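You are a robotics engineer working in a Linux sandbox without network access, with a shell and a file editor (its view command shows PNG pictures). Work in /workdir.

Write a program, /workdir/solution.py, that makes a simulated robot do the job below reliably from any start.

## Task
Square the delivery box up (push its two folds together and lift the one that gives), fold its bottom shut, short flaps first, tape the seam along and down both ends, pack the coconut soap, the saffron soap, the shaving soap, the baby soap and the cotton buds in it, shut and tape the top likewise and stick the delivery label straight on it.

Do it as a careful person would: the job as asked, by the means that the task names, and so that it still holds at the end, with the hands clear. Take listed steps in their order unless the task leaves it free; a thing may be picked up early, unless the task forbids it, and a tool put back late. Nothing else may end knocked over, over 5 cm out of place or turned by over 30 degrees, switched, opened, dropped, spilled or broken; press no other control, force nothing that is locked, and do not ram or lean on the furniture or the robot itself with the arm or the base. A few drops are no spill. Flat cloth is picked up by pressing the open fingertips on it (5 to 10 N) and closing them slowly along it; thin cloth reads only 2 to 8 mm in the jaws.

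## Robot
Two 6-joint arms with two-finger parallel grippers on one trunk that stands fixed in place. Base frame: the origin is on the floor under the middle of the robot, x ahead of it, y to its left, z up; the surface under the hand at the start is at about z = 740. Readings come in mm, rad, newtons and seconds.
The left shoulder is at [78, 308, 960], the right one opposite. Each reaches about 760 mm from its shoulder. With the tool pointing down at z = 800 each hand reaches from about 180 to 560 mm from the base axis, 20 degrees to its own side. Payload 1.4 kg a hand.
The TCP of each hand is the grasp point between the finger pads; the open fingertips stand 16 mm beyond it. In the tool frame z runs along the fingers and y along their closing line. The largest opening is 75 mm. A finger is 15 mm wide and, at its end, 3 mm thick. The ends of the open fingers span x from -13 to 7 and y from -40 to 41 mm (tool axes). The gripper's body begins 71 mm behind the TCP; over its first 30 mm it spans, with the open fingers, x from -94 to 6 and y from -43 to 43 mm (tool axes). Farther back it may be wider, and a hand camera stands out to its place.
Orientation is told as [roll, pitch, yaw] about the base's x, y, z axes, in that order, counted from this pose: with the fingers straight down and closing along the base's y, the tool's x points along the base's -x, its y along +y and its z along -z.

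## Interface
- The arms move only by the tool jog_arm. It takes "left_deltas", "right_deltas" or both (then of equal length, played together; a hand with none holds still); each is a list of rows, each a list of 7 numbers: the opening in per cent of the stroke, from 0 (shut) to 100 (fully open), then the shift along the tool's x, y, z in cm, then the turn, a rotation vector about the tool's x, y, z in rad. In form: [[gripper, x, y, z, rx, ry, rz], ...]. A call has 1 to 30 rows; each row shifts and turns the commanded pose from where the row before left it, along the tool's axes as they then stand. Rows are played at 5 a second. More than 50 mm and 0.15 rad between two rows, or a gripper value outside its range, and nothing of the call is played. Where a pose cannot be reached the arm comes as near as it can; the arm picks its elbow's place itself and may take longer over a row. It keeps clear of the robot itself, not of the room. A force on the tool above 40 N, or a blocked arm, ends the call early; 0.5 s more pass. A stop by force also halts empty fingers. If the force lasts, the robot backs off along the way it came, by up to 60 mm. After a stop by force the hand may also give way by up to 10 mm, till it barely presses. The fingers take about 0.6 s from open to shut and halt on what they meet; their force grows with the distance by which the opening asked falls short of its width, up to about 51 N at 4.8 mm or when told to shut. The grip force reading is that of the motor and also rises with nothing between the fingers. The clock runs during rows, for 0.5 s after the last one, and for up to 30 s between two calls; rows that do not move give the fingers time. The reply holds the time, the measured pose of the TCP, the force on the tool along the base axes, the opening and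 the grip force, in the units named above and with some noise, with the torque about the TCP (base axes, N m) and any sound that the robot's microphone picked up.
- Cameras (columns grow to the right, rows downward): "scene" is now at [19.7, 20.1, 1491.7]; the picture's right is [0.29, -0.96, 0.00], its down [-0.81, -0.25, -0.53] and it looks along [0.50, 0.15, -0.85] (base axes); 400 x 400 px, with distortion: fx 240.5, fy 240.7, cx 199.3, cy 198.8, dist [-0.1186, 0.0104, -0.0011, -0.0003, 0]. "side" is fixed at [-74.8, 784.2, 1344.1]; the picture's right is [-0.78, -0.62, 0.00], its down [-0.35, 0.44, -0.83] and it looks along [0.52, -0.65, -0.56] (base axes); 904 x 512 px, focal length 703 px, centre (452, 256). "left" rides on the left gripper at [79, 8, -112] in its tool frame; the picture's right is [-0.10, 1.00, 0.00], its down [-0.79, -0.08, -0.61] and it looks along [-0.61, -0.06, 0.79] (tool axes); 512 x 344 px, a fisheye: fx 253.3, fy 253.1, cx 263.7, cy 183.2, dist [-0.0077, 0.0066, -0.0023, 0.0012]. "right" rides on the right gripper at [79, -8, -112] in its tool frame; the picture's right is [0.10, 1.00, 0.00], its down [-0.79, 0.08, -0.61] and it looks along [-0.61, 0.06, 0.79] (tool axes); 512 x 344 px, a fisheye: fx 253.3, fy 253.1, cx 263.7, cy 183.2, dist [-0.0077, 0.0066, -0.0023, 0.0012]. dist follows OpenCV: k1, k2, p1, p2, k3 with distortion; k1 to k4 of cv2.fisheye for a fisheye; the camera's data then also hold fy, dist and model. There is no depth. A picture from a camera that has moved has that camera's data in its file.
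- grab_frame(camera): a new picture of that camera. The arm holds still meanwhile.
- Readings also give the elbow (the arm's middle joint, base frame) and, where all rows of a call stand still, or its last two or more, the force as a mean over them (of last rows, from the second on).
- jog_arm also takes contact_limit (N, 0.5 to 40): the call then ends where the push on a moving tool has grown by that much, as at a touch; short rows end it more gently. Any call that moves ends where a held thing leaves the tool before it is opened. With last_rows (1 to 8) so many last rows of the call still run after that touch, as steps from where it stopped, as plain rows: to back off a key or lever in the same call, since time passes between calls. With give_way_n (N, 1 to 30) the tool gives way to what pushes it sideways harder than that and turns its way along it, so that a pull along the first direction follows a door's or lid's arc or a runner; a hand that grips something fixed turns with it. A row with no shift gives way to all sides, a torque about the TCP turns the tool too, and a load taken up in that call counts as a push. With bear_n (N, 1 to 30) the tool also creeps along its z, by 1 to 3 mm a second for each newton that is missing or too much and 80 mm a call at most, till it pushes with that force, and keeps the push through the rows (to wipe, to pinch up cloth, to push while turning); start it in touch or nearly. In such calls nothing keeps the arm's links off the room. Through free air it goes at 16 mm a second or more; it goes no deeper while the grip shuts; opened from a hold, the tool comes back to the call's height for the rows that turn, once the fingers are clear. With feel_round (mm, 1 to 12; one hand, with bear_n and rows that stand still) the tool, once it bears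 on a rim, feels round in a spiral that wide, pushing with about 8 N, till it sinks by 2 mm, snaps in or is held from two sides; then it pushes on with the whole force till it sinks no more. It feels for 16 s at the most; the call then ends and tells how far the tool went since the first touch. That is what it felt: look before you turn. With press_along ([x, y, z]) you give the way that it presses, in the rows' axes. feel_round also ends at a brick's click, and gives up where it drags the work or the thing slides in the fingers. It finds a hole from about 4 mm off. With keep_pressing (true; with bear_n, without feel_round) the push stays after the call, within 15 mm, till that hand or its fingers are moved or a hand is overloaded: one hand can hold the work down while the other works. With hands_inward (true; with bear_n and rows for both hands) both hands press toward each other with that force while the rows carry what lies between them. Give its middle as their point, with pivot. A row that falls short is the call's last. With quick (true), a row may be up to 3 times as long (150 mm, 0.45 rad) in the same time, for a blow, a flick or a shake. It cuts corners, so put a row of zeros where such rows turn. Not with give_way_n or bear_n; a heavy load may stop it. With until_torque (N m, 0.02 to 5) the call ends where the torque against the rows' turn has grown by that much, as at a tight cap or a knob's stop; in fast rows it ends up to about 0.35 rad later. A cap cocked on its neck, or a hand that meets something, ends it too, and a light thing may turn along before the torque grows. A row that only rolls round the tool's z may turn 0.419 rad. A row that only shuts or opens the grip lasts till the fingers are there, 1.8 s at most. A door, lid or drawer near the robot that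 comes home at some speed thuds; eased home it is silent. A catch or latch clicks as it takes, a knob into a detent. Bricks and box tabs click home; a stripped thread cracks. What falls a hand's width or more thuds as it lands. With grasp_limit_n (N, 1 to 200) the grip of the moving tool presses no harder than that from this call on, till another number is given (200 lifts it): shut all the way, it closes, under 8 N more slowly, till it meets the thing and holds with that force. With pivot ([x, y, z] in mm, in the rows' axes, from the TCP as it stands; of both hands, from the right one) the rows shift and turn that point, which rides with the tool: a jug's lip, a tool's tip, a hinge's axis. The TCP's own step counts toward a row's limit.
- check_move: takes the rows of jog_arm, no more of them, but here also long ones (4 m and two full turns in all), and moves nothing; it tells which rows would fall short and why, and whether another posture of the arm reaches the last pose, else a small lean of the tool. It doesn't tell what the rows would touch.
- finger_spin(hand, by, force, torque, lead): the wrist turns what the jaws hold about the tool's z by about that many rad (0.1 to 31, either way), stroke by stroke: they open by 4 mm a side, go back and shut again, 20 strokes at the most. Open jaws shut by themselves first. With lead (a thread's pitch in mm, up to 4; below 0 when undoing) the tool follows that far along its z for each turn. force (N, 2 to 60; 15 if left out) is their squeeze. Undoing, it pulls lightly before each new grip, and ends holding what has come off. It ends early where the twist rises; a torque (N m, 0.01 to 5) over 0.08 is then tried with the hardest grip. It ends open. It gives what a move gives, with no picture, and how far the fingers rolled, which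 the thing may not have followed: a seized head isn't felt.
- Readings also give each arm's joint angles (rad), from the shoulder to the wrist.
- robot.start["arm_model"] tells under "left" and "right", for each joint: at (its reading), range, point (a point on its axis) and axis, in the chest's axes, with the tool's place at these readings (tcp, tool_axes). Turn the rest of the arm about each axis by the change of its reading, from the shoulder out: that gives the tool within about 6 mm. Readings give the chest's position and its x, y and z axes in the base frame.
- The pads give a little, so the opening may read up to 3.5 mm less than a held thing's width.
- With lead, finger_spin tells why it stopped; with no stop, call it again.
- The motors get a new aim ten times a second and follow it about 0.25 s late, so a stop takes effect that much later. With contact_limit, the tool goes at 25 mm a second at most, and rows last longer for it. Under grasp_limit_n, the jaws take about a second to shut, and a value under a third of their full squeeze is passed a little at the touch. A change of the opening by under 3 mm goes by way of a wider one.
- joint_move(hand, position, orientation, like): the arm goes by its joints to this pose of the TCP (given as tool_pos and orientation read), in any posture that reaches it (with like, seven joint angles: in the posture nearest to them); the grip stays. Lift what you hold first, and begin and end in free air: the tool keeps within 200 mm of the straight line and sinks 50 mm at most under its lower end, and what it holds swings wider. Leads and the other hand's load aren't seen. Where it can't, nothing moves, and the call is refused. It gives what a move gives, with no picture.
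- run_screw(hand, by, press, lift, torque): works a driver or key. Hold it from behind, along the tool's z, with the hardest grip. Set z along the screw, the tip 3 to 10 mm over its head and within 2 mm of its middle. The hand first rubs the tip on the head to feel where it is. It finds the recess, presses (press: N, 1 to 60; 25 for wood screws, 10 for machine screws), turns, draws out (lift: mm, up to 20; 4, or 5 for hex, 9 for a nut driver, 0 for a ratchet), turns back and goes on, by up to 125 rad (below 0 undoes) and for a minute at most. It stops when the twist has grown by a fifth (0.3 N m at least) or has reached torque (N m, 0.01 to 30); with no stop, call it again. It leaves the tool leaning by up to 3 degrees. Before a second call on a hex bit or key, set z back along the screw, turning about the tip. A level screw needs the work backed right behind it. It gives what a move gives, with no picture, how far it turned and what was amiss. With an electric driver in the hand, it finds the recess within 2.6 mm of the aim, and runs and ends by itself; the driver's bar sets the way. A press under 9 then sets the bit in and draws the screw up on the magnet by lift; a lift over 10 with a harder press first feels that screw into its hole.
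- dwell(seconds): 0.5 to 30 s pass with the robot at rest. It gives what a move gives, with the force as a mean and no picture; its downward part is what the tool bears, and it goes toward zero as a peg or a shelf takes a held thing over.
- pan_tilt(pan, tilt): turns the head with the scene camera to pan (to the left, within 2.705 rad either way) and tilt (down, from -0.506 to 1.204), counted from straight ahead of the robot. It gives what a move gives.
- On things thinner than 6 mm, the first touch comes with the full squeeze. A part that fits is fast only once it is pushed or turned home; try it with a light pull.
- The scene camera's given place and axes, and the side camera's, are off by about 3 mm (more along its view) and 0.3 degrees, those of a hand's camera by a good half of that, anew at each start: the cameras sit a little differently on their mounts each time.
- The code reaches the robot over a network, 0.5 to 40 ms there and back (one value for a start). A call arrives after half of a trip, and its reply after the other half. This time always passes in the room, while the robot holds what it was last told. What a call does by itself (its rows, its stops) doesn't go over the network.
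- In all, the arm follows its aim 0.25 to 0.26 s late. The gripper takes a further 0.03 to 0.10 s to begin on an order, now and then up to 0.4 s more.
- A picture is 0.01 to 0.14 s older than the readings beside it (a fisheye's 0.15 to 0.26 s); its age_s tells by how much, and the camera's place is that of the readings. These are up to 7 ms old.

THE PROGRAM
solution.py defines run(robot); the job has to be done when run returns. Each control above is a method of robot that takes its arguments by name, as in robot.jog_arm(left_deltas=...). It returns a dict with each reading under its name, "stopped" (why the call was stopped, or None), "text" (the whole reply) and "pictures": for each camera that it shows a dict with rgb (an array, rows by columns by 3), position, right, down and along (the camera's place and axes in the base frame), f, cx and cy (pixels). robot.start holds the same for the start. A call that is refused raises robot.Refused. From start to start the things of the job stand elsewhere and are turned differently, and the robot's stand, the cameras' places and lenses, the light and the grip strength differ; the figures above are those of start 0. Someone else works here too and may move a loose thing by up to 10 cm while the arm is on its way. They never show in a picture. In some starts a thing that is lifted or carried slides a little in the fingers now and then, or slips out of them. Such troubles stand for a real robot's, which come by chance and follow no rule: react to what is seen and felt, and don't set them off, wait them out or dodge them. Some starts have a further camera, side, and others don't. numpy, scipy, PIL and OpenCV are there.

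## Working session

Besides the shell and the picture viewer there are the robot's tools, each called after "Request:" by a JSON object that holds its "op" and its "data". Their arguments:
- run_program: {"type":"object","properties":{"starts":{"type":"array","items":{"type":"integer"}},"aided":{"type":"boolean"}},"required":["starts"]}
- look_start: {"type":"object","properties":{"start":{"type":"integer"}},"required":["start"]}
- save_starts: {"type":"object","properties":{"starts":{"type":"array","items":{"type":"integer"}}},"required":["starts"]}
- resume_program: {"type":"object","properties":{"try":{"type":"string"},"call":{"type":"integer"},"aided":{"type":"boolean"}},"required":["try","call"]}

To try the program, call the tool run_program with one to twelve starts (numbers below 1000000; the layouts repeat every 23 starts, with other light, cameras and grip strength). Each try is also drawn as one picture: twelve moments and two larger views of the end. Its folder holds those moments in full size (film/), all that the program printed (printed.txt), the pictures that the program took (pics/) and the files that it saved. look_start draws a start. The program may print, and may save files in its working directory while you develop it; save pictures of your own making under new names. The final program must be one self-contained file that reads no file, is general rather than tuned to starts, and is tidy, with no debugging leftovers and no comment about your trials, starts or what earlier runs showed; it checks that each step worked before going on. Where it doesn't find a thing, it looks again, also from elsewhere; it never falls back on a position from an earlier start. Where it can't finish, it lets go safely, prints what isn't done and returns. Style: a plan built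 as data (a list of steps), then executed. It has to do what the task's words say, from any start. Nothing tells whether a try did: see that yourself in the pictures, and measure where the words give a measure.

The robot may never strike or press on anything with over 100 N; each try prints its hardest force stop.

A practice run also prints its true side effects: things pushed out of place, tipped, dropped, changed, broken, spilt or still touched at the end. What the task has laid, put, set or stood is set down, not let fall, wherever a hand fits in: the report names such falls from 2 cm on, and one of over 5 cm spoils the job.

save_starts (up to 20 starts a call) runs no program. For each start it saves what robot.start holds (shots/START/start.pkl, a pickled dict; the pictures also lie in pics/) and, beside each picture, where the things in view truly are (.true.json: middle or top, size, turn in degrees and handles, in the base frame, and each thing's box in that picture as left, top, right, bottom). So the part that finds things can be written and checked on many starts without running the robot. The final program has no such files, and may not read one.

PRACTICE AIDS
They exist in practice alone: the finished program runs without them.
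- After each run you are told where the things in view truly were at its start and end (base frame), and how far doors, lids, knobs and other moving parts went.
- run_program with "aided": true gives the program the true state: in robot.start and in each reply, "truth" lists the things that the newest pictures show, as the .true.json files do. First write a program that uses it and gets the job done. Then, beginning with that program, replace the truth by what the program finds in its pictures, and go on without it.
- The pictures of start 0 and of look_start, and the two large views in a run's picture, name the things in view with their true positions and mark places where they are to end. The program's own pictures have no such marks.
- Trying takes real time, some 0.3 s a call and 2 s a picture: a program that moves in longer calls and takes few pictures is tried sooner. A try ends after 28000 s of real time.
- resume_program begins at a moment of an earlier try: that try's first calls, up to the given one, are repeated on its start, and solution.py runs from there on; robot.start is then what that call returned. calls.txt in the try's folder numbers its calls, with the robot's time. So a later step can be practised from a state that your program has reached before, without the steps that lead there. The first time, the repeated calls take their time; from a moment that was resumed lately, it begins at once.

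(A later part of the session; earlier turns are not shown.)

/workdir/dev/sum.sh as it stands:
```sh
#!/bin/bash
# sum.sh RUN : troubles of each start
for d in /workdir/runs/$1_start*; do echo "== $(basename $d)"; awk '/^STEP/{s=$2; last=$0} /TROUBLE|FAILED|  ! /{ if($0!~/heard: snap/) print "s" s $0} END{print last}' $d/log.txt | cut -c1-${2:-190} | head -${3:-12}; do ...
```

Request:
{"op": "run_program", "data": {"starts": [1,2,3,5,6,13], "aided": true}}

```text
start 1: the program ran to its end; ended at 1499 s after 856 calls; force stops 0; side effects: order carton back top is still touched; order carton front top is still touched; order gun is still touched; picture: runs/078_start1/film.png
truly, at the start (base frame, mm): coconut soap middle [384.0, 319.0, 766.0], turned 113.0 degrees; delivery box inside top [399.0, 158.0, 813.0], turned -103.0 degrees; saffron soap middle [418.0, 403.0, 766.0], turned -161.0 degrees; shaving soap middle [573.0, 329.0, 760.0], turned 111.0 degrees; baby soap middle [315.0, 277.0, 764.0], turned 85.0 degrees; cotton buds middle [610.0, 434.0, 762.0], turned -81.0 degrees; delivery label middle [422.0, -207.0, 815.0], turned -84.0 degrees; delivery box back bottom flap middle [327.0, 31.0, 751.0], turned to 0.0 degrees (shut 90.0, open 0.0); delivery box right bottom flap middle [324.0, 1.0, 744.0], turned to -0.0 degrees (shut 90.0, open 0.0); delivery box back wall middle [411.0, 11.0, 751.0], turned to 178.0 degrees (shut 90.0, open 0.0); delivery box left bottom flap middle [369.0, 196.0, 748.0], turned to 0.0 degrees (shut 90.0, open 0.0); delivery box right wall middle [404.0, -18.0, 744.0], turned to 2.0 degrees (shut 90.0, open 0.0); delivery box front bottom flap middle [358.0, 167.0, 742.0], turned to 0.0 degrees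 (shut 90.0, open 0.0); delivery box left wall middle [449.0, 177.0, 748.0], turned to 2.0 degrees (shut 90.0, open 0.0); delivery box back top flap middle [495.0, -8.0, 751.0], turned to 0.0 degrees (shut 90.0, open 0.0); display hook middle [402.0, 492.0, 751.0], turned -87.0 degrees
truly, at the end (base frame, mm): delivery box middle [371.0, 148.0, 792.0], turned -41.0 degrees; coconut soap middle [392.0, 87.0, 762.0], turned -46.0 degrees; delivery box inside top [324.0, 94.0, 748.0], turned -41.0 degrees; saffron soap middle [297.0, 136.0, 773.0], turned 138.0 degrees; shaving soap middle [335.0, 17.0, 767.0], turned 139.0 degrees; baby soap middle [361.0, 56.0, 771.0], turned -42.0 degrees; cotton buds middle [269.0, 103.0, 769.0], turned -39.0 degrees; delivery label middle [422.0, -207.0, 815.0], turned -84.0 degrees; delivery box left top flap middle [275.0, 137.0, 839.0], turned to 90.0 degrees (shut 90.0, open 0.0); delivery box left wall middle [248.0, 160.0, 792.0], turned to 89.3 degrees (shut 90.0, open 0.0); delivery box front top flap middle [348.0, 121.0, 843.0], turned to 90.3 degrees (shut 90.0, open 0.0); red tape gun middle [400.0, 41.0, 1006.0], turned -60.0 degrees; delivery box back top flap middle [302.0, 66.0, 843.0], turned to 90.3 degrees (shut 90.0, open 0.0); delivery box left bottom flap middle [275.0, 137.0, 745.0], turned to 89.7 degrees (shut 90.0, open 0.0); delivery box back wall middle [278.0, 39.0, 792.0], turned to 90.7 degrees (shut 90.0, open 0.0); delivery box front bottom flap middle [348.0, 121.0, 742.0], turned to 90.0 degrees (shut 90.0, open 0.0)
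truly, parts that move: delivery box back bottom flap turns from 90 (shut) to 0 (open) degrees: 0 at the start, 0 to 90.4 on the way, 89.9 at the end; delivery box right bottom flap turns from 90 (shut) to 0 (open) degrees: -0 at the start, -0 to 141.9 on the way, 89.7 at the end; delivery box back wall turns from 90 (shut) to 0 (open) degrees: 178 at the start, 45 to 178 on the way, 90.7 at the end; delivery box left bottom flap turns from 90 (shut) to 0 (open) degrees: 0 at the start, 0 to 142 on the way, 89.7 at the end; delivery box right wall turns from 90 (shut) to 0 (open) degrees: 2 at the start, 2 to 135 on the way, 89.3 at the end; delivery box front bottom flap turns from 90 (shut) to 0 (open) degrees: 0 at the start, -2 to 90.3 on the way, 90 at the end; delivery box left wall turns from 90 (shut) to 0 (open) degrees: 2 at the start, 2 to 135 on the way, 89.3 at the end; delivery box back top flap turns from 90 (shut) to 0 (open) degrees: 0 at the start, 0 to 90.3 on the way, 90.3 at the end
FAILED step 21 call 856:

start 2: the program ran to its end; ended at 1105 s after 650 calls; force stops 3, the hardest at 41 N; side effects: none; picture: runs/078_start2/film.png
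truly, at the start (base frame, mm): delivery box middle [360.0, 50.0, 742.0], turned -90.0 degrees; coconut soap middle [253.0, 331.0, 766.0], turned -146.0 degrees; delivery box inside top [315.0, 50.0, 813.0], turned -90.0 degrees; saffron soap middle [289.0, 202.0, 766.0], turned -11.0 degrees; shaving soap middle [432.0, 225.0, 760.0], turned -2.0 degrees; baby soap middle [539.0, 99.0, 764.0], turned -176.0 degrees; cotton buds middle [503.0, 281.0, 762.0], turned -71.0 degrees; delivery label middle [263.0, -285.0, 815.0], turned -90.0 degrees; delivery box back bottom flap middle [274.0, -90.0, 751.0], turned to 0.0 degrees (shut 90.0, open 0.0); delivery box back wall middle [360.0, -90.0, 751.0], turned to 178.0 degrees (shut 90.0, open 0.0); delivery box front bottom flap middle [274.0, 50.0, 742.0], turned to 0.0 degrees (shut 90.0, open 0.0); delivery box left bottom flap middle [278.0, 80.0, 748.0], turned to 0.0 degrees (shut 90.0, open 0.0); delivery box left wall middle [360.0, 80.0, 748.0], turned to 2.0 degrees (shut 90.0, open 0.0); delivery box back top flap middle [446.0, -90.0, 751.0], turned to 0.0 degrees (shut 90.0, open 0.0); label feeder middle [301.0, -285.0, 777.0], turned -90.0 degrees; delivery box front top flap middle [446.0, 50.0, 742.0], turned to 0.0 degrees (shut 90.0, open 0.0)
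truly, at the end (base frame, mm): delivery box middle [333.0, 125.0, 792.0], turned 68.0 degrees; coconut soap middle [381.0, 161.0, 773.0], turned 68.0 degrees; delivery box inside top [400.0, 99.0, 748.0], turned 68.0 degrees; saffron soap middle [282.0, 284.0, 766.0], turned 30.0 degrees; shaving soap middle [459.0, 145.0, 764.0], turned -117.0 degrees; baby soap middle [413.0, 149.0, 795.0], turned -114.0 degrees; cotton buds middle [503.0, 281.0, 762.0], turned -71.0 degrees; delivery label middle [263.0, -285.0, 815.0], turned -90.0 degrees; delivery box left top flap middle [364.0, 7.0, 875.0], turned to 1.1 degrees (shut 90.0, open 0.0); delivery box right top flap middle [438.0, 196.0, 875.0], turned to 0.2 degrees (shut 90.0, open 0.0); delivery box front top flap middle [333.0, 125.0, 879.0], turned to -0.0 degrees (shut 90.0, open 0.0); delivery box back top flap middle [468.0, 78.0, 879.0], turned to 1.3 degrees (shut 90.0, open 0.0); delivery box right wall middle [438.0, 196.0, 793.0], turned to 87.7 degrees (shut 90.0, open 0.0); display hook middle [302.0, 389.0, 751.0], turned -89.0 degrees; delivery box left wall middle [364.0, 7.0, 793.0], turned to 87.7 degrees (shut 90.0, open 0.0); red price ticket middle [415.0, 385.0, 755.0], turned -87.0 degrees
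truly, parts that move: delivery box back bottom flap turns from 90 (shut) to 0 (open) degrees: 0 at the start, -1.5 to 90.3 on the way, 89.9 at the end; delivery box back wall turns from 90 (shut) to 0 (open) degrees: 178 at the start, 45 to 178 on the way, 92.3 at the end; delivery box front bottom flap turns from 90 (shut) to 0 (open) degrees: 0 at the start, 0 to 90.3 on the way, 89.9 at the end; delivery box left bottom flap turns from 90 (shut) to 0 (open) degrees: 0 at the start, 0 to 144.6 on the way, 89.9 at the end; delivery box left wall turns from 90 (shut) to 0 (open) degrees: 2 at the start, 2 to 135 on the way, 87.7 at the end; delivery box back top flap turns from 90 (shut) to 0 (open) degrees: 0 at the start, -0.3 to 2.8 on the way, 1.3 at the end; delivery box front top flap turns from 90 (shut) to 0 (open) degrees: 0 at the start, -1.8 to 1.7 on the way, -0 at the end; delivery box left top flap turns from 90 (shut) to 0 (open) degrees: 0 at the start, 0 to 1.4 on the way, 1.1 at the end
FAILED step 14 call 650:

start 3: the program ran to its end; ended at 1643 s after 998 calls; force stops 0; side effects: order gun is still touched; picture: runs/078_start3/film.png
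truly, at the start (base frame, mm): delivery box middle [456.0, 154.0, 742.0], turned -72.0 degrees; coconut soap middle [397.0, 326.0, 766.0], turned 149.0 degrees; delivery box inside top [414.0, 140.0, 814.0], turned -72.0 degrees; saffron soap middle [521.0, 324.0, 766.0], turned -137.0 degrees; shaving soap middle [620.0, 418.0, 760.0], turned 144.0 degrees; baby soap middle [467.0, 402.0, 764.0], turned -5.0 degrees; cotton buds middle [623.0, 218.0, 762.0], turned -128.0 degrees; delivery label middle [390.0, -182.0, 815.0], turned -75.0 degrees; delivery box back bottom flap middle [418.0, -6.0, 750.0], turned to 0.0 degrees (shut 90.0, open 0.0); delivery box front bottom flap middle [374.0, 127.0, 742.0], turned to 0.0 degrees (shut 90.0, open 0.0); delivery box left bottom flap middle [368.0, 157.0, 748.0], turned to 0.0 degrees (shut 90.0, open 0.0); delivery box left wall middle [447.0, 183.0, 748.0], turned to 2.0 degrees (shut 90.0, open 0.0); display hook middle [402.0, 492.0, 751.0], turned -87.0 degrees; label feeder middle [427.0, -172.0, 777.0], turned -75.0 degrees; delivery box back wall middle [500.0, 21.0, 750.0], turned to 178.0 degrees (shut 90.0, open 0.0); delivery box left top flap middle [525.0, 208.0, 748.0], turned to 0.0 degrees (shut 90.0, open 0.0)
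truly, at the end (base frame, mm): delivery box middle [416.0, 174.0, 792.0], turned -2.0 degrees; coconut soap middle [464.0, 147.0, 773.0], turned -4.0 degrees; delivery box inside top [413.0, 102.0, 748.0], turned -2.0 degrees; saffron soap middle [367.0, 122.0, 773.0], turned 178.0 degrees; shaving soap middle [471.0, 60.0, 767.0], turned -1.0 degrees; baby soap middle [466.0, 103.0, 771.0], turned 178.0 degrees; cotton buds middle [365.0, 78.0, 769.0], turned -2.0 degrees; delivery label middle [390.0, -182.0, 815.0], turned -75.0 degrees; red tape gun middle [265.0, 120.0, 1043.0], turned -12.0 degrees; delivery box front top flap middle [415.0, 138.0, 843.0], turned to 90.3 degrees (shut 90.0, open 0.0); delivery box left top flap middle [348.0, 105.0, 839.0], turned to 90.0 degrees (shut 90.0, open 0.0); delivery box left wall middle [312.0, 106.0, 792.0], turned to 89.4 degrees (shut 90.0, open 0.0); delivery box back top flap middle [413.0, 66.0, 843.0], turned to 90.1 degrees (shut 90.0, open 0.0); delivery box right top flap middle [480.0, 99.0, 839.0], turned to 90.0 degrees (shut 90.0, open 0.0); delivery box front bottom flap middle [415.0, 138.0, 742.0], turned to 90.0 degrees (shut 90.0, open 0.0); delivery box left bottom flap middle [348.0, 105.0, 745.0], turned to 89.7 degrees (shut 90.0, open 0.0)
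truly, parts that move: delivery box back bottom flap turns from 90 (shut) to 0 (open) degrees: 0 at the start, -1.7 to 90.3 on the way, 90 at the end; delivery box front bottom flap turns from 90 (shut) to 0 (open) degrees: 0 at the start, 0 to 90.3 on the way, 90 at the end; delivery box left bottom flap turns from 90 (shut) to 0 (open) degrees: 0 at the start, 0 to 144.5 on the way, 89.7 at the end; delivery box left wall turns from 90 (shut) to 0 (open) degrees: 2 at the start, 2 to 135 on the way, 89.4 at the end; delivery box back wall turns from 90 (shut) to 0 (open) degrees: 178 at the start, 45 to 178 on the way, 90.6 at the end; delivery box left top flap turns from 90 (shut) to 0 (open) degrees: 0 at the start, 0 to 117 on the way, 90 at the end; delivery box right wall turns from 90 (shut) to 0 (open) degrees: 2 at the start, 2 to 135 on the way, 89.4 at the end; delivery box back top flap turns from 90 (shut) to 0 (open) degrees: 0 at the start, -0.3 to 90.3 on the way, 90.1 at the end
FAILED step 21 call 998:

start 5: the program ran to its end; ended at 649 s after 342 calls; force stops 0; side effects: order gun is still touched; picture: runs/078_start5/film.png
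truly, at the start (base frame, mm): delivery box middle [307.0, 164.0, 742.0], turned -93.0 degrees; coconut soap middle [260.0, 342.0, 766.0], turned 88.0 degrees; delivery box inside top [262.0, 166.0, 813.0], turned -93.0 degrees; saffron soap middle [519.0, 413.0, 766.0], turned -18.0 degrees; shaving soap middle [389.0, 353.0, 760.0], turned 97.0 degrees; baby soap middle [497.0, 189.0, 764.0], turned 84.0 degrees; cotton buds middle [505.0, 324.0, 762.0], turned 47.0 degrees; delivery label middle [219.0, -145.0, 815.0], turned -89.0 degrees; delivery box back wall middle [300.0, 24.0, 751.0], turned to 178.0 degrees (shut 90.0, open 0.0); delivery box back bottom flap middle [214.0, 28.0, 751.0], turned to 0.0 degrees (shut 90.0, open 0.0); display hook middle [302.0, 492.0, 751.0], turned -87.0 degrees; delivery box back top flap middle [387.0, 20.0, 751.0], turned to 0.0 degrees (shut 90.0, open 0.0); delivery box front bottom flap middle [220.0, 168.0, 742.0], turned to 0.0 degrees (shut 90.0, open 0.0); delivery box left wall middle [308.0, 194.0, 748.0], turned to 2.0 degrees (shut 90.0, open 0.0); delivery box left bottom flap middle [226.0, 198.0, 748.0], turned to 0.0 degrees (shut 90.0, open 0.0); red price ticket middle [415.0, 485.0, 755.0], turned -87.0 degrees
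truly, at the end (base frame, mm): delivery box middle [395.0, 54.0, 861.0], turned 13.0 degrees; coconut soap middle [227.0, 345.0, 766.0], turned -98.0 degrees; delivery box inside top [379.0, 123.0, 906.0], turned 13.0 degrees; saffron soap middle [519.0, 413.0, 766.0], turned -18.0 degrees; shaving soap middle [408.0, 402.0, 760.0], turned -147.0 degrees; baby soap middle [340.0, 454.0, 764.0], turned 132.0 degrees; cotton buds middle [505.0, 324.0, 762.0], turned 47.0 degrees; delivery label middle [219.0, -145.0, 815.0], turned -89.0 degrees; delivery box left wall middle [281.0, 100.0, 861.0], turned to 89.0 degrees (shut 90.0, open 0.0); red tape gun middle [541.0, 153.0, 1046.0], turned 21.0 degrees; delivery box left bottom flap middle [315.0, 108.0, 910.0], turned to 87.6 degrees (shut 90.0, open 0.0); delivery box left top flap middle [281.0, 101.0, 779.0], turned to 1.3 degrees (shut 90.0, open 0.0); delivery box back bottom flap middle [371.0, 166.0, 934.0], turned to 52.6 degrees (shut 90.0, open 0.0); delivery box front bottom flap middle [389.0, 81.0, 934.0], turned to 52.7 degrees (shut 90.0, open 0.0); delivery box back wall middle [364.0, 194.0, 861.0], turned to 91.0 degrees (shut 90.0, open 0.0); delivery box right bottom flap middle [444.0, 139.0, 910.0], turned to 87.6 degrees (shut 90.0, open 0.0)
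truly, parts that move: delivery box back wall turns from 90 (shut) to 0 (open) degrees: 178 at the start, 45 to 178 on the way, 91 at the end; delivery box back bottom flap turns from 90 (shut) to 0 (open) degrees: 0 at the start, -1.6 to 90.3 on the way, 52.6 at the end; delivery box back top flap turns from 90 (shut) to 0 (open) degrees: 0 at the start, -0.8 to 0 on the way, -0.5 at the end; delivery box front bottom flap turns from 90 (shut) to 0 (open) degrees: 0 at the start, 0 to 90.3 on the way, 52.7 at the end; delivery box left wall turns from 90 (shut) to 0 (open) degrees: 2 at the start, 2 to 135 on the way, 89 at the end; delivery box left bottom flap turns from 90 (shut) to 0 (open) degrees: 0 at the start, 0 to 144.1 on the way, 87.6 at the end; delivery box front top flap turns from 90 (shut) to 0 (open) degrees: 0 at the start, 0 to 1.3 on the way, 1.2 at the end; delivery box left top flap turns from 90 (shut) to 0 (open) degrees: 0 at the start, 0 to 1.4 on the way, 1.3 at the end
FAILED step 7 call 342:

start 6: the program ran to its end; ended at 366 s after 224 calls; force stops 0; side effects: none; picture: runs/078_start6/film.png
truly, at the start (base frame, mm): delivery box middle [465.0, 90.0, 742.0], turned -86.0 degrees; coconut soap middle [461.0, 246.0, 766.0], turned 20.0 degrees; delivery box inside top [420.0, 87.0, 813.0], turned -86.0 degrees; saffron soap middle [621.0, 308.0, 766.0], turned 115.0 degrees; shaving soap middle [473.0, 329.0, 760.0], turned 120.0 degrees; baby soap middle [661.0, 202.0, 764.0], turned -60.0 degrees; cotton buds middle [734.0, 313.0, 762.0], turned 89.0 degrees; delivery label middle [538.0, -210.0, 815.0], turned -96.0 degrees; delivery box back bottom flap middle [388.0, -55.0, 751.0], turned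 to 0.0 degrees (shut 90.0, open 0.0); delivery box front bottom flap middle [379.0, 84.0, 742.0], turned to 0.0 degrees (shut 90.0, open 0.0); delivery box left bottom flap middle [381.0, 114.0, 748.0], turned to 0.0 degrees (shut 90.0, open 0.0); delivery box back wall middle [474.0, -50.0, 751.0], turned to 178.0 degrees (shut 90.0, open 0.0); delivery box left wall middle [463.0, 120.0, 748.0], turned to 2.0 degrees (shut 90.0, open 0.0); delivery box back top flap middle [560.0, -44.0, 751.0], turned to 0.0 degrees (shut 90.0, open 0.0); delivery box left top flap middle [545.0, 125.0, 748.0], turned to 0.0 degrees (shut 90.0, open 0.0); delivery box front top flap middle [551.0, 95.0, 742.0], turned to 0.0 degrees (shut 90.0, open 0.0)
truly, at the end (base frame, mm): delivery box middle [507.0, 103.0, 742.0], turned -99.0 degrees; coconut soap middle [433.0, 398.0, 766.0], turned 50.0 degrees; delivery box inside top [463.0, 110.0, 813.0], turned -99.0 degrees; saffron soap middle [621.0, 308.0, 766.0], turned 115.0 degrees; shaving soap middle [524.0, 381.0, 760.0], turned 74.0 degrees; baby soap middle [513.0, 482.0, 767.0], turned 82.0 degrees; cotton buds middle [734.0, 313.0, 762.0], turned 89.0 degrees; delivery label middle [538.0, -210.0, 815.0], turned -96.0 degrees; delivery box left wall middle [512.0, 133.0, 748.0], turned to 2.0 degrees (shut 90.0, open 0.0); delivery box left bottom flap middle [431.0, 146.0, 748.0], turned to 0.0 degrees (shut 90.0, open 0.0); delivery box front bottom flap middle [422.0, 117.0, 742.0], turned to 0.1 degrees (shut 90.0, open 0.0); delivery box left top flap middle [593.0, 120.0, 748.0], turned to 0.0 degrees (shut 90.0, open 0.0); delivery box front top flap middle [593.0, 90.0, 742.0], turned to 0.1 degrees (shut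 90.0, open 0.0); delivery box back wall middle [485.0, -35.0, 751.0], turned to 178.0 degrees (shut 90.0, open 0.0); delivery box back bottom flap middle [400.0, -21.0, 751.0], turned to 0.0 degrees (shut 90.0, open 0.0); delivery box back top flap middle [571.0, -48.0, 751.0], turned to 0.0 degrees (shut 90.0, open 0.0)
truly, parts that move: delivery box back bottom flap turns from 90 (shut) to 0 (open) degrees: 0 at the start, 0 to 0 on the way, 0 at the end; delivery box front bottom flap turns from 90 (shut) to 0 (open) degrees: 0 at the start, 0 to 0.1 on the way, 0.1 at the end; delivery box left bottom flap turns from 90 (shut) to 0 (open) degrees: 0 at the start, 0 to 0 on the way, 0 at the end; delivery box back wall turns from 90 (shut) to 0 (open) degrees: 178 at the start, 178 to 178 on the way, 178 at the end; delivery box left wall turns from 90 (shut) to 0 (open) degrees: 2 at the start, 2 to 2 on the way, 2 at the end; delivery box back top flap turns from 90 (shut) to 0 (open) degrees: 0 at the start, 0 to 0 on the way, 0 at the end; delivery box left top flap turns from 90 (shut) to 0 (open) degrees: 0 at the start, 0 to 0 on the way, 0 at the end; delivery box front top flap turns from 90 (shut) to 0 (open) degrees: 0 at the start, 0 to 0.1 on the way, 0.1 at the end
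FAILED step 3 call 224:

start 13: the program ran to its end; ended at 708 s after 352 calls; force stops 0; side effects: none; picture: runs/078_start13/film.png
truly, at the start (base frame, mm): delivery box middle [468.0, 129.0, 742.0], turned -84.0 degrees; coconut soap middle [473.0, 356.0, 766.0], turned 163.0 degrees; delivery box inside top [424.0, 124.0, 813.0], turned -84.0 degrees; saffron soap middle [639.0, 263.0, 766.0], turned -99.0 degrees; shaving soap middle [709.0, 292.0, 760.0], turned -136.0 degrees; baby soap middle [624.0, 160.0, 764.0], turned 101.0 degrees; cotton buds middle [710.0, 372.0, 762.0], turned 177.0 degrees; delivery label middle [503.0, -238.0, 815.0], turned -115.0 degrees; delivery box left bottom flap middle [383.0, 151.0, 748.0], turned to 0.0 degrees (shut 90.0, open 0.0); delivery box back bottom flap middle [396.0, -19.0, 751.0], turned to 0.0 degrees (shut 90.0, open 0.0); delivery box right bottom flap middle [403.0, -49.0, 744.0], turned to -0.0 degrees (shut 90.0, open 0.0); delivery box left wall middle [465.0, 159.0, 748.0], turned to 2.0 degrees (shut 90.0, open 0.0); delivery box front bottom flap middle [382.0, 120.0, 742.0], turned to 0.0 degrees (shut 90.0, open 0.0); display hook middle [502.0, 442.0, 751.0], turned -87.0 degrees; delivery box back wall middle [482.0, -10.0, 751.0], turned to 178.0 degrees (shut 90.0, open 0.0); delivery box left top flap middle [547.0, 167.0, 748.0], turned to 0.0 degrees (shut 90.0, open 0.0)
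truly, at the end (base frame, mm): coconut soap middle [473.0, 356.0, 766.0], turned 163.0 degrees; delivery box inside top [424.0, 124.0, 813.0], turned -84.0 degrees; saffron soap middle [639.0, 263.0, 766.0], turned -99.0 degrees; shaving soap middle [709.0, 292.0, 760.0], turned -136.0 degrees; baby soap middle [624.0, 160.0, 764.0], turned 101.0 degrees; cotton buds middle [710.0, 372.0, 762.0], turned 177.0 degrees; delivery label middle [503.0, -238.0, 815.0], turned -115.0 degrees; delivery box back bottom flap middle [396.0, -19.0, 751.0], turned to 0.0 degrees (shut 90.0, open 0.0); delivery box front bottom flap middle [382.0, 120.0, 742.0], turned to 0.0 degrees (shut 90.0, open 0.0); delivery box left bottom flap middle [383.0, 151.0, 748.0], turned to 0.0 degrees (shut 90.0, open 0.0); delivery box right bottom flap middle [403.0, -49.0, 744.0], turned to -0.0 degrees (shut 90.0, open 0.0); label feeder middle [538.0, -254.0, 777.0], turned -115.0 degrees; delivery box back wall middle [482.0, -10.0, 751.0], turned to 178.0 degrees (shut 90.0, open 0.0); delivery box left wall middle [465.0, 159.0, 748.0], turned to 2.0 degrees (shut 90.0, open 0.0); delivery box right wall middle [485.0, -41.0, 744.0], turned to 2.0 degrees (shut 90.0, open 0.0); delivery box back top flap middle [568.0, -2.0, 751.0], turned to 0.0 degrees (shut 90.0, open 0.0)
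truly, parts that move: delivery box left bottom flap turns from 90 (shut) to 0 (open) degrees: 0 at the start, 0 to 0 on the way, 0 at the end; delivery box back bottom flap turns from 90 (shut) to 0 (open) degrees: 0 at the start, 0 to 0 on the way, 0 at the end; delivery box right bottom flap turns from 90 (shut) to 0 (open) degrees: -0 at the start, -0 to -0 on the way, -0 at the end; delivery box left wall turns from 90 (shut) to 0 (open) degrees: 2 at the start, 2 to 2 on the way, 2 at the end; delivery box front bottom flap turns from 90 (shut) to 0 (open) degrees: 0 at the start, 0 to 0 on the way, 0 at the end; delivery box back wall turns from 90 (shut) to 0 (open) degrees: 178 at the start, 178 to 178 on the way, 178 at the end; delivery box left top flap turns from 90 (shut) to 0 (open) degrees: 0 at the start, 0 to 0 on the way, 0 at the end; delivery box right wall turns from 90 (shut) to 0 (open) degrees: 2 at the start, 2 to 2 on the way, 2 at the end
FAILED step 0 call 352:
```

```bash
cd /workdir; dev/sum.sh 078
```

```text
== 078_start1
s8   276 TROUBLE too little tape came off along the seam tape_top:189 
s10  ! 361 jog_arm ['the left forearm leant on something, up to 5 N'] [-0.00 -0.02 -0.04 -0.04 -0.04 -0.03] 
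s21  ! 763 jog_arm ["left hand out of reach, approached as far as the arm can: row 6 (row 6: the arm would meet the robot's body; short by 13.0 mm and 0.035 rad)"] [-0.00 0.06 0.07 0.28 -0.0
s21   764 TROUBLE a hand could not go all the way tape_top:178 follow:201 play:175 
s21  ! 789 jog_arm stopped in row 5 (left hand): the arm was blocked (hand on something outside); the commanded pose is now the measured one [0.00 0.08 0.08 0.36 -0.04 -0.00] 
s21   790 TROUBLE stopped in row 5 (left hand): the arm was blocked (hand on something outside); the commanded pose is now the measured one tape_top:178 follow:201 play:175 
s21  ! 819 jog_arm stopped in row 4 (right hand): the arm was blocked; the commanded pose is now the measured one [-0.00 0.06 0.07 0.23 0.02 0.01] [-0.01 0.11 0.06 -0.06 0.02 -0.03] 
s21   821 TROUBLE stopped in row 4 (right hand): the arm was blocked; the commanded pose is now the measured one tape_top:182 roll_along:123 step:114 feel:206 follow:201 play:175 
s21  ! 854 jog_arm ["left hand out of reach, approached as far as the arm can: row 1 (row 1: the arm would meet the robot's body; short by 3.0 mm and 0.017 rad)"] [-0.01 0.05 0.10 0.15 -0.01
s21   856 TROUBLE a hand could not go all the way tape_top:182 roll_along:123 step:114 feel:206 follow:201 play:175 
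s21FAILED step 21 call 856: Stopped('a hand could not go all the way') attempt:228 tape_top:182 roll_along:123 step:114 feel:206 follow:201 play:175 
STEP 21 call 751 t 1306: tape the top seam along 
== 078_start13
s0   87 TROUBLE the coconut soap is nowhere to be seen survey:264 locate:204 
s0   184 TROUBLE the coconut soap is nowhere to be seen survey:264 locate:204 
s0   273 TROUBLE the coconut soap is nowhere to be seen survey:264 locate:204 
s0   352 TROUBLE the coconut soap is nowhere to be seen survey:264 locate:204 
s0FAILED step 0 call 352: Trouble('the coconut soap is nowhere to be seen') attempt:228 survey:264 locate:204 
STEP 0 call 0 t 0: find the things | err [0 0 0] 
== 078_start2
s2  ! 95 jog_arm stopped in row 2 (left hand): the force on the tool passed its limit at 40 N (the readings are from after the stop); the commanded pose is now the measured one [-0.01 0.16 0
s2   96 TROUBLE stopped in row 2 (left hand): the force on the tool passed its limit at 40 N (the readings are from after the stop); the commanded pose is now the measured one make_room:116 
s2  ! 102 jog_arm stopped in row 2 (left hand): the force on the tool passed its limit at 41 N (the readings are from after the stop); the commanded pose is now the measured one [-0.01 0.14 
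s2   103 TROUBLE stopped in row 2 (left hand): the force on the tool passed its limit at 41 N (the readings are from after the stop); the commanded pose is now the measured one recover:218 p
s7   283 TROUBLE too little tape came off on the far wall tape_far_end:146 
s7   315 TROUBLE too little tape came off on the far wall tape_far_end:146 
s14  ! 602 jog_arm stopped in row 1 (left hand): the force on the tool passed its limit at 40 N (the readings are from after the stop); the commanded pose is now the measured one [0.03 0.10 
s14   603 TROUBLE stopped in row 1 (left hand): the force on the tool passed its limit at 40 N (the readings are from after the stop); the commanded pose is now the measured one pack:249 set
s14   637 TROUBLE the baby soap cannot be moved to a free place pack:235 reach_for:64 choose:231 move_packet:156 reach_for:64 choose:153 
s14   644 TROUBLE the baby soap cannot be moved to a free place pack:235 reach_for:64 choose:231 move_packet:156 reach_for:64 choose:153 
s14   650 TROUBLE the baby soap cannot be moved to a free place pack:235 reach_for:64 choose:231 move_packet:156 reach_for:64 choose:153 
s14FAILED step 14 call 650: Trouble('the baby soap cannot be moved to a free place') attempt:228 pack:235 reach_for:64 choose:231 move_packet:156 reach_for:64 choose:153 
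== 078_start3
s20   745 TROUBLE too little tape came off on the far wall tape_far_end:146 
s21  ! 795 jog_arm stopped in row 1 (left hand): the arm was blocked (hand on something outside); the commanded pose is now the measured one [0.00 0.05 0.09 0.30 -0.00 0.02] [0.00 -0.01 0.03
s21   797 TROUBLE stopped in row 1 (left hand): the arm was blocked (hand on something outside); the commanded pose is now the measured one tape_top:182 roll_along:123 step:114 feel:206 foll
s21   865 TROUBLE too little tape came off along the seam tape_top:189 
s21   932 TROUBLE too little tape came off along the seam tape_top:189 
s21   998 TROUBLE too little tape came off along the seam tape_top:189 
s21FAILED step 21 call 998: Trouble('too little tape came off along the seam') attempt:228 tape_top:189 
STEP 21 call 776 t 1330: tape the top seam along 
== 078_start5
s7   267 TROUBLE too little tape came off on the far wall tape_far_end:146 
s7   302 TROUBLE too little tape came off on the far wall tape_far_end:146 
s7   310 TROUBLE the right hand cannot reach its goal tape_far_end:138 ready_to_tape:156 travel:320 
s7   342 TROUBLE too little tape came off on the far wall tape_far_end:146 
s7FAILED step 7 call 342: Trouble('too little tape came off on the far wall') attempt:228 tape_far_end:146 
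STEP 7 call 227 t 457: tape the bottom seam down its far end 
== 078_start6
s3   140 TROUBLE the folds did not give square_box:130 square_up:102 
s3   168 TROUBLE the folds did not give square_box:130 square_up:102 
s3   196 TROUBLE the folds did not give square_box:130 square_up:102 
s3   224 TROUBLE the folds did not give square_box:130 square_up:102 
s3FAILED step 3 call 224: Trouble('the folds did not give') attempt:228 square_box:130 square_up:102 
STEP 3 call 118 t 194: square the box up 
```

```bash
cd /workdir && ls && wc -l src/*.py && cat dev/go.sh dev/drv.py dev/sum.sh
```

```text
dev
pics
runs
shots
solution.py
src
start0
view
   240 src/a_geom.py
   118 src/b_model.py
    72 src/c_body.py
   365 src/d_rig.py
   210 src/e_sight.py
   126 src/f_things.py
   266 src/g_job.py
   364 src/h_box.py
   293 src/i_goods.py
   210 src/j_tape.py
   133 src/k_label.py
   245 src/l_plan.py
  2642 total
#!/bin/bash
# usage: go.sh 'drive args'
cat > /workdir/solution.py <<EOF
import sys; sys.path.insert(0,'/workdir/dev')
sys.modules.pop('drv',None)
from drv import *
def run(robot): drive(robot,$1)
EOF
"""development driver: logging, checkpoints, comparison with the truth"""
import sys,os,pickle,time,traceback,glob; sys.path.insert(0,'/workdir/src')
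for m in [m for m in sys.modules if m[1:2]=='_' and m[0].isalpha()]: del sys.modules[m]
from l_plan import *
import l_plan
def fmt(w):
    if isinstance(w,np.ndarray):
        if w.shape==(4,4): return '<%.0f %.0f %.0f>'%(*w[:2,3],heading(w[:3,0])/DEG)
        return '['+' '.join(fmt(x) for x in w)+']'
    if isinstance(w,(list,tuple)): return '('+' '.join(fmt(x) for x in w)+')'
    if isinstance(w,dict): return fmt(list(w.values()))
    if isinstance(w,(float,np.floating)): return ('%.0f' if abs(w)>=10 else '%.1f' if abs(w)>=1 else '%.2f')%w
    return str(w)
def say(*w): print(*map(fmt,w),flush=True)
def log(*w): open('log.txt','a').write(('' if w[0]=='|' else '\n')+' '.join(map(fmt,w))+' ')
def slim(v):
    import copy; v=copy.copy(v); v.tints=None; return v
def fat(v):
    l=np.log(cv2.GaussianBlur(v.rgb.astype(np.float32),(0,0),0.8)+10); r,g,b=l[...,0],l[...,1],l[...,2]
    v.tints=np.dstack([r-b,g-(r+b)/2,l.mean(2)])-v.bench.astype(np.float32); return v
class XJob(Job):
    n=0; t=0
    def call(s,control,**kw):
        r=Job.call(s,control,**kw); s.n+=1; s.t=r.get('t',s.t)
        if control!='grab_frame' and control!='dwell': s.truth={}
        for t in r.get('truth',[]) if control=='grab_frame' else []: s.truth[t['name']]=t
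        odd=[l for l in r['text'].split('\n') if not l.startswith(('t:','left_','right_','chest','head','taken','stops so far','heard: rip')) and 'joints allow' not in l]
        if odd or r['stopped']: log('  !',s.n,control,str(r['stopped'] or odd)[:260],*[a.lag().round(2) for h,a in s.arms.items() if h+'_deltas' in kw])
        return r
    def look(s,*c):
        V=Job.look(s,*c)
        if s.keep: pickle.dump(([slim(v) for v in V],s.dump()),open(f'views{s.n}.pkl','wb'))
        return V
    def dump(s): return {k:v for k,v in s.__dict__.items() if k not in('robot','clutter','ground','spare_map')}
    def note(s,*w):
        if w[0]=='|': return log(*w)
        if w[0]=='box': w=(w[0],w[1],np.r_[w[2][:2],w[2][2:]/DEG].round().astype(int))
        if w[0]=='TROUBLE': w+=(' '.join(f'{f.name}:{f.lineno}' for f in traceback.extract_tb(w[1].__traceback__)[1:]),)
        log('  ',s.n,*w)
    def put_box(s,box):
        Job.put_box(s,box); T=s.truth; e=[]; fl=[]
        for k,(M,h) in box.parts.items():
            n='delivery box'+('' if k=='front' else f' {k} wall' if isinstance(k,str) else f' {k[0]} {"bottom" if k[1]>0 else "top"} flap')
            if n in T and 'centre' in T[n]:
                if isinstance(k,str): e.append(M[:3,3]-T[n]['centre'])
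                elif k[1]==box.upper_end and abs(T[n].get('now',0))>2: fl.append('%s=%.0f'%(k[0][0],T[n]['now']))
        if e and 'off' not in s.__dict__: s.off=np.mean(e,0)*(1,1,0)
        if e or fl: log('|','err',*([max(e-s.off,key=np.linalg.norm).round().astype(int)] if e else []),*fl,*['c=%.0f'%T[n]['now'] for n in T if n.endswith(('right wall','left wall')) and 'now' in T[n]][:1])
    def put(s,name,P):
        Job.put(s,name,P); t=s.truth.get({'gun':'red tape gun','feeder':'delivery label'}.get(name,name))
        if t: log('|','err',(P[:2,3]-t['centre'][:2]-getattr(s,'off',Z)[:2]).round().astype(int),round(wrap(heading(P[:3,0])/DEG-t['yaw'],90)))
def drive(robot,ck=None,last=99,keep=False,hook=None,tries=1):
    job=XJob(robot); job.truth={}; first=0
    if ck:
        first=ck[1]; d=pickle.load(open(glob.glob(f'/workdir/runs/{ck[0]}*/ck{first}.pkl')[0],'rb')); job.__dict__.update(d); job.things.update(FIXED)
        if 't' in robot.start:
            for a in job.arms.values(): a.read(robot.start)
    job.keep=keep
    if hook: hook(job)
    for i,(name,step,*args) in list(enumerate(PLAN))[first:last+1]:
        pickle.dump({k:v for k,v in job.__dict__.items() if k!='robot'},open(f'ck{i}.pkl','wb')); log(f'STEP {i} call {job.n} t {job.t:.0f}:',name); t=time.process_time()
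        try:
            attempt(job,step,args,tries)
        except Exception as e:
            tb=traceback.extract_tb(e.__traceback__); m=f'FAILED step {i} call {job.n}: {e!r} '+' '.join(f'{f.name}:{f.lineno}' for f in tb[1:]); log(m); say(m if not isinstance(e,Trouble) else m[:24]); return job
        log('   cpu',time.process_time()-t)
    pickle.dump({k:v for k,v in job.__dict__.items() if k!='robot'},open(f'ck{i+1}.pkl','wb')); log(f'STEP {i+1} call {job.n} t {job.t:.0f}: end'); say('done',job.n,job.t)
    return job
def why(job,hand,poses,blocks,gap=None,beside=None,floor=0,touched=()):
    a=job.arms[hand]; out=[]
    for T in poses:
        q,m=a.posture_for(T.pose if isinstance(T,Aim) else T); c,r=a.body(q,gap); c=c[0]
        jm=np.minimum(q-JOINT_LOW,JOINT_HIGH-q); o=[(100*m,'q%d'%(jm.argmin()+1) if jm.min()<=m+1e-2 else 'reach')]
        ids={id(b):n for n,B in job.things.items() for b in B}
        ds=[(block_distance([b],c)-r,ids.get(id(b),'?')) for b in blocks]+[(job.clutter(c)-r,'clutter')]
        if touched: ds.append((np.where(np.arange(len(r))<2*len(FINGER_BALLS),99,block_distance(touched,c)+10-r),'touched'))
        if beside is not None: ds.append(((cdist(c,beside[0].reshape(-1,3))-beside[1]).min(1)-10-r,'arm'))
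        o+=[(d.min(),f'{n}/{d.argmin()}') for d,n in ds]; out.append('%.0f:%s'%min(o))
    return hand[0]+' '+' '.join(out)
def explain(job,mod):
    "after each best_choice in mod, tell what limits the best"
    def bc(score,*a,**k):
        r=best_choice(score,*a,**k); e=job.ease; o=[]
        job.ease=lambda *a,**k:(o.append(why(job,*a,**k)),e(*a,**k))[1]; score(r[1],-np.inf); del job.ease
        if r[0]<3: log('      why',r[0],r[1],' | '.join(o))
        return r
    mod.best_choice=bc
#!/bin/bash
# sum.sh RUN : troubles of each start
for d in /workdir/runs/$1_start*; do echo "== $(basename $d)"; awk '/^STEP/{s=$2; last=$0} /TROUBLE|FAILED|  ! /{ if($0!~/heard: snap/) print "s" s $0} END{print last}' $d/log.txt | cut -c1-${2:-190} | head -${3:-12}; done
```

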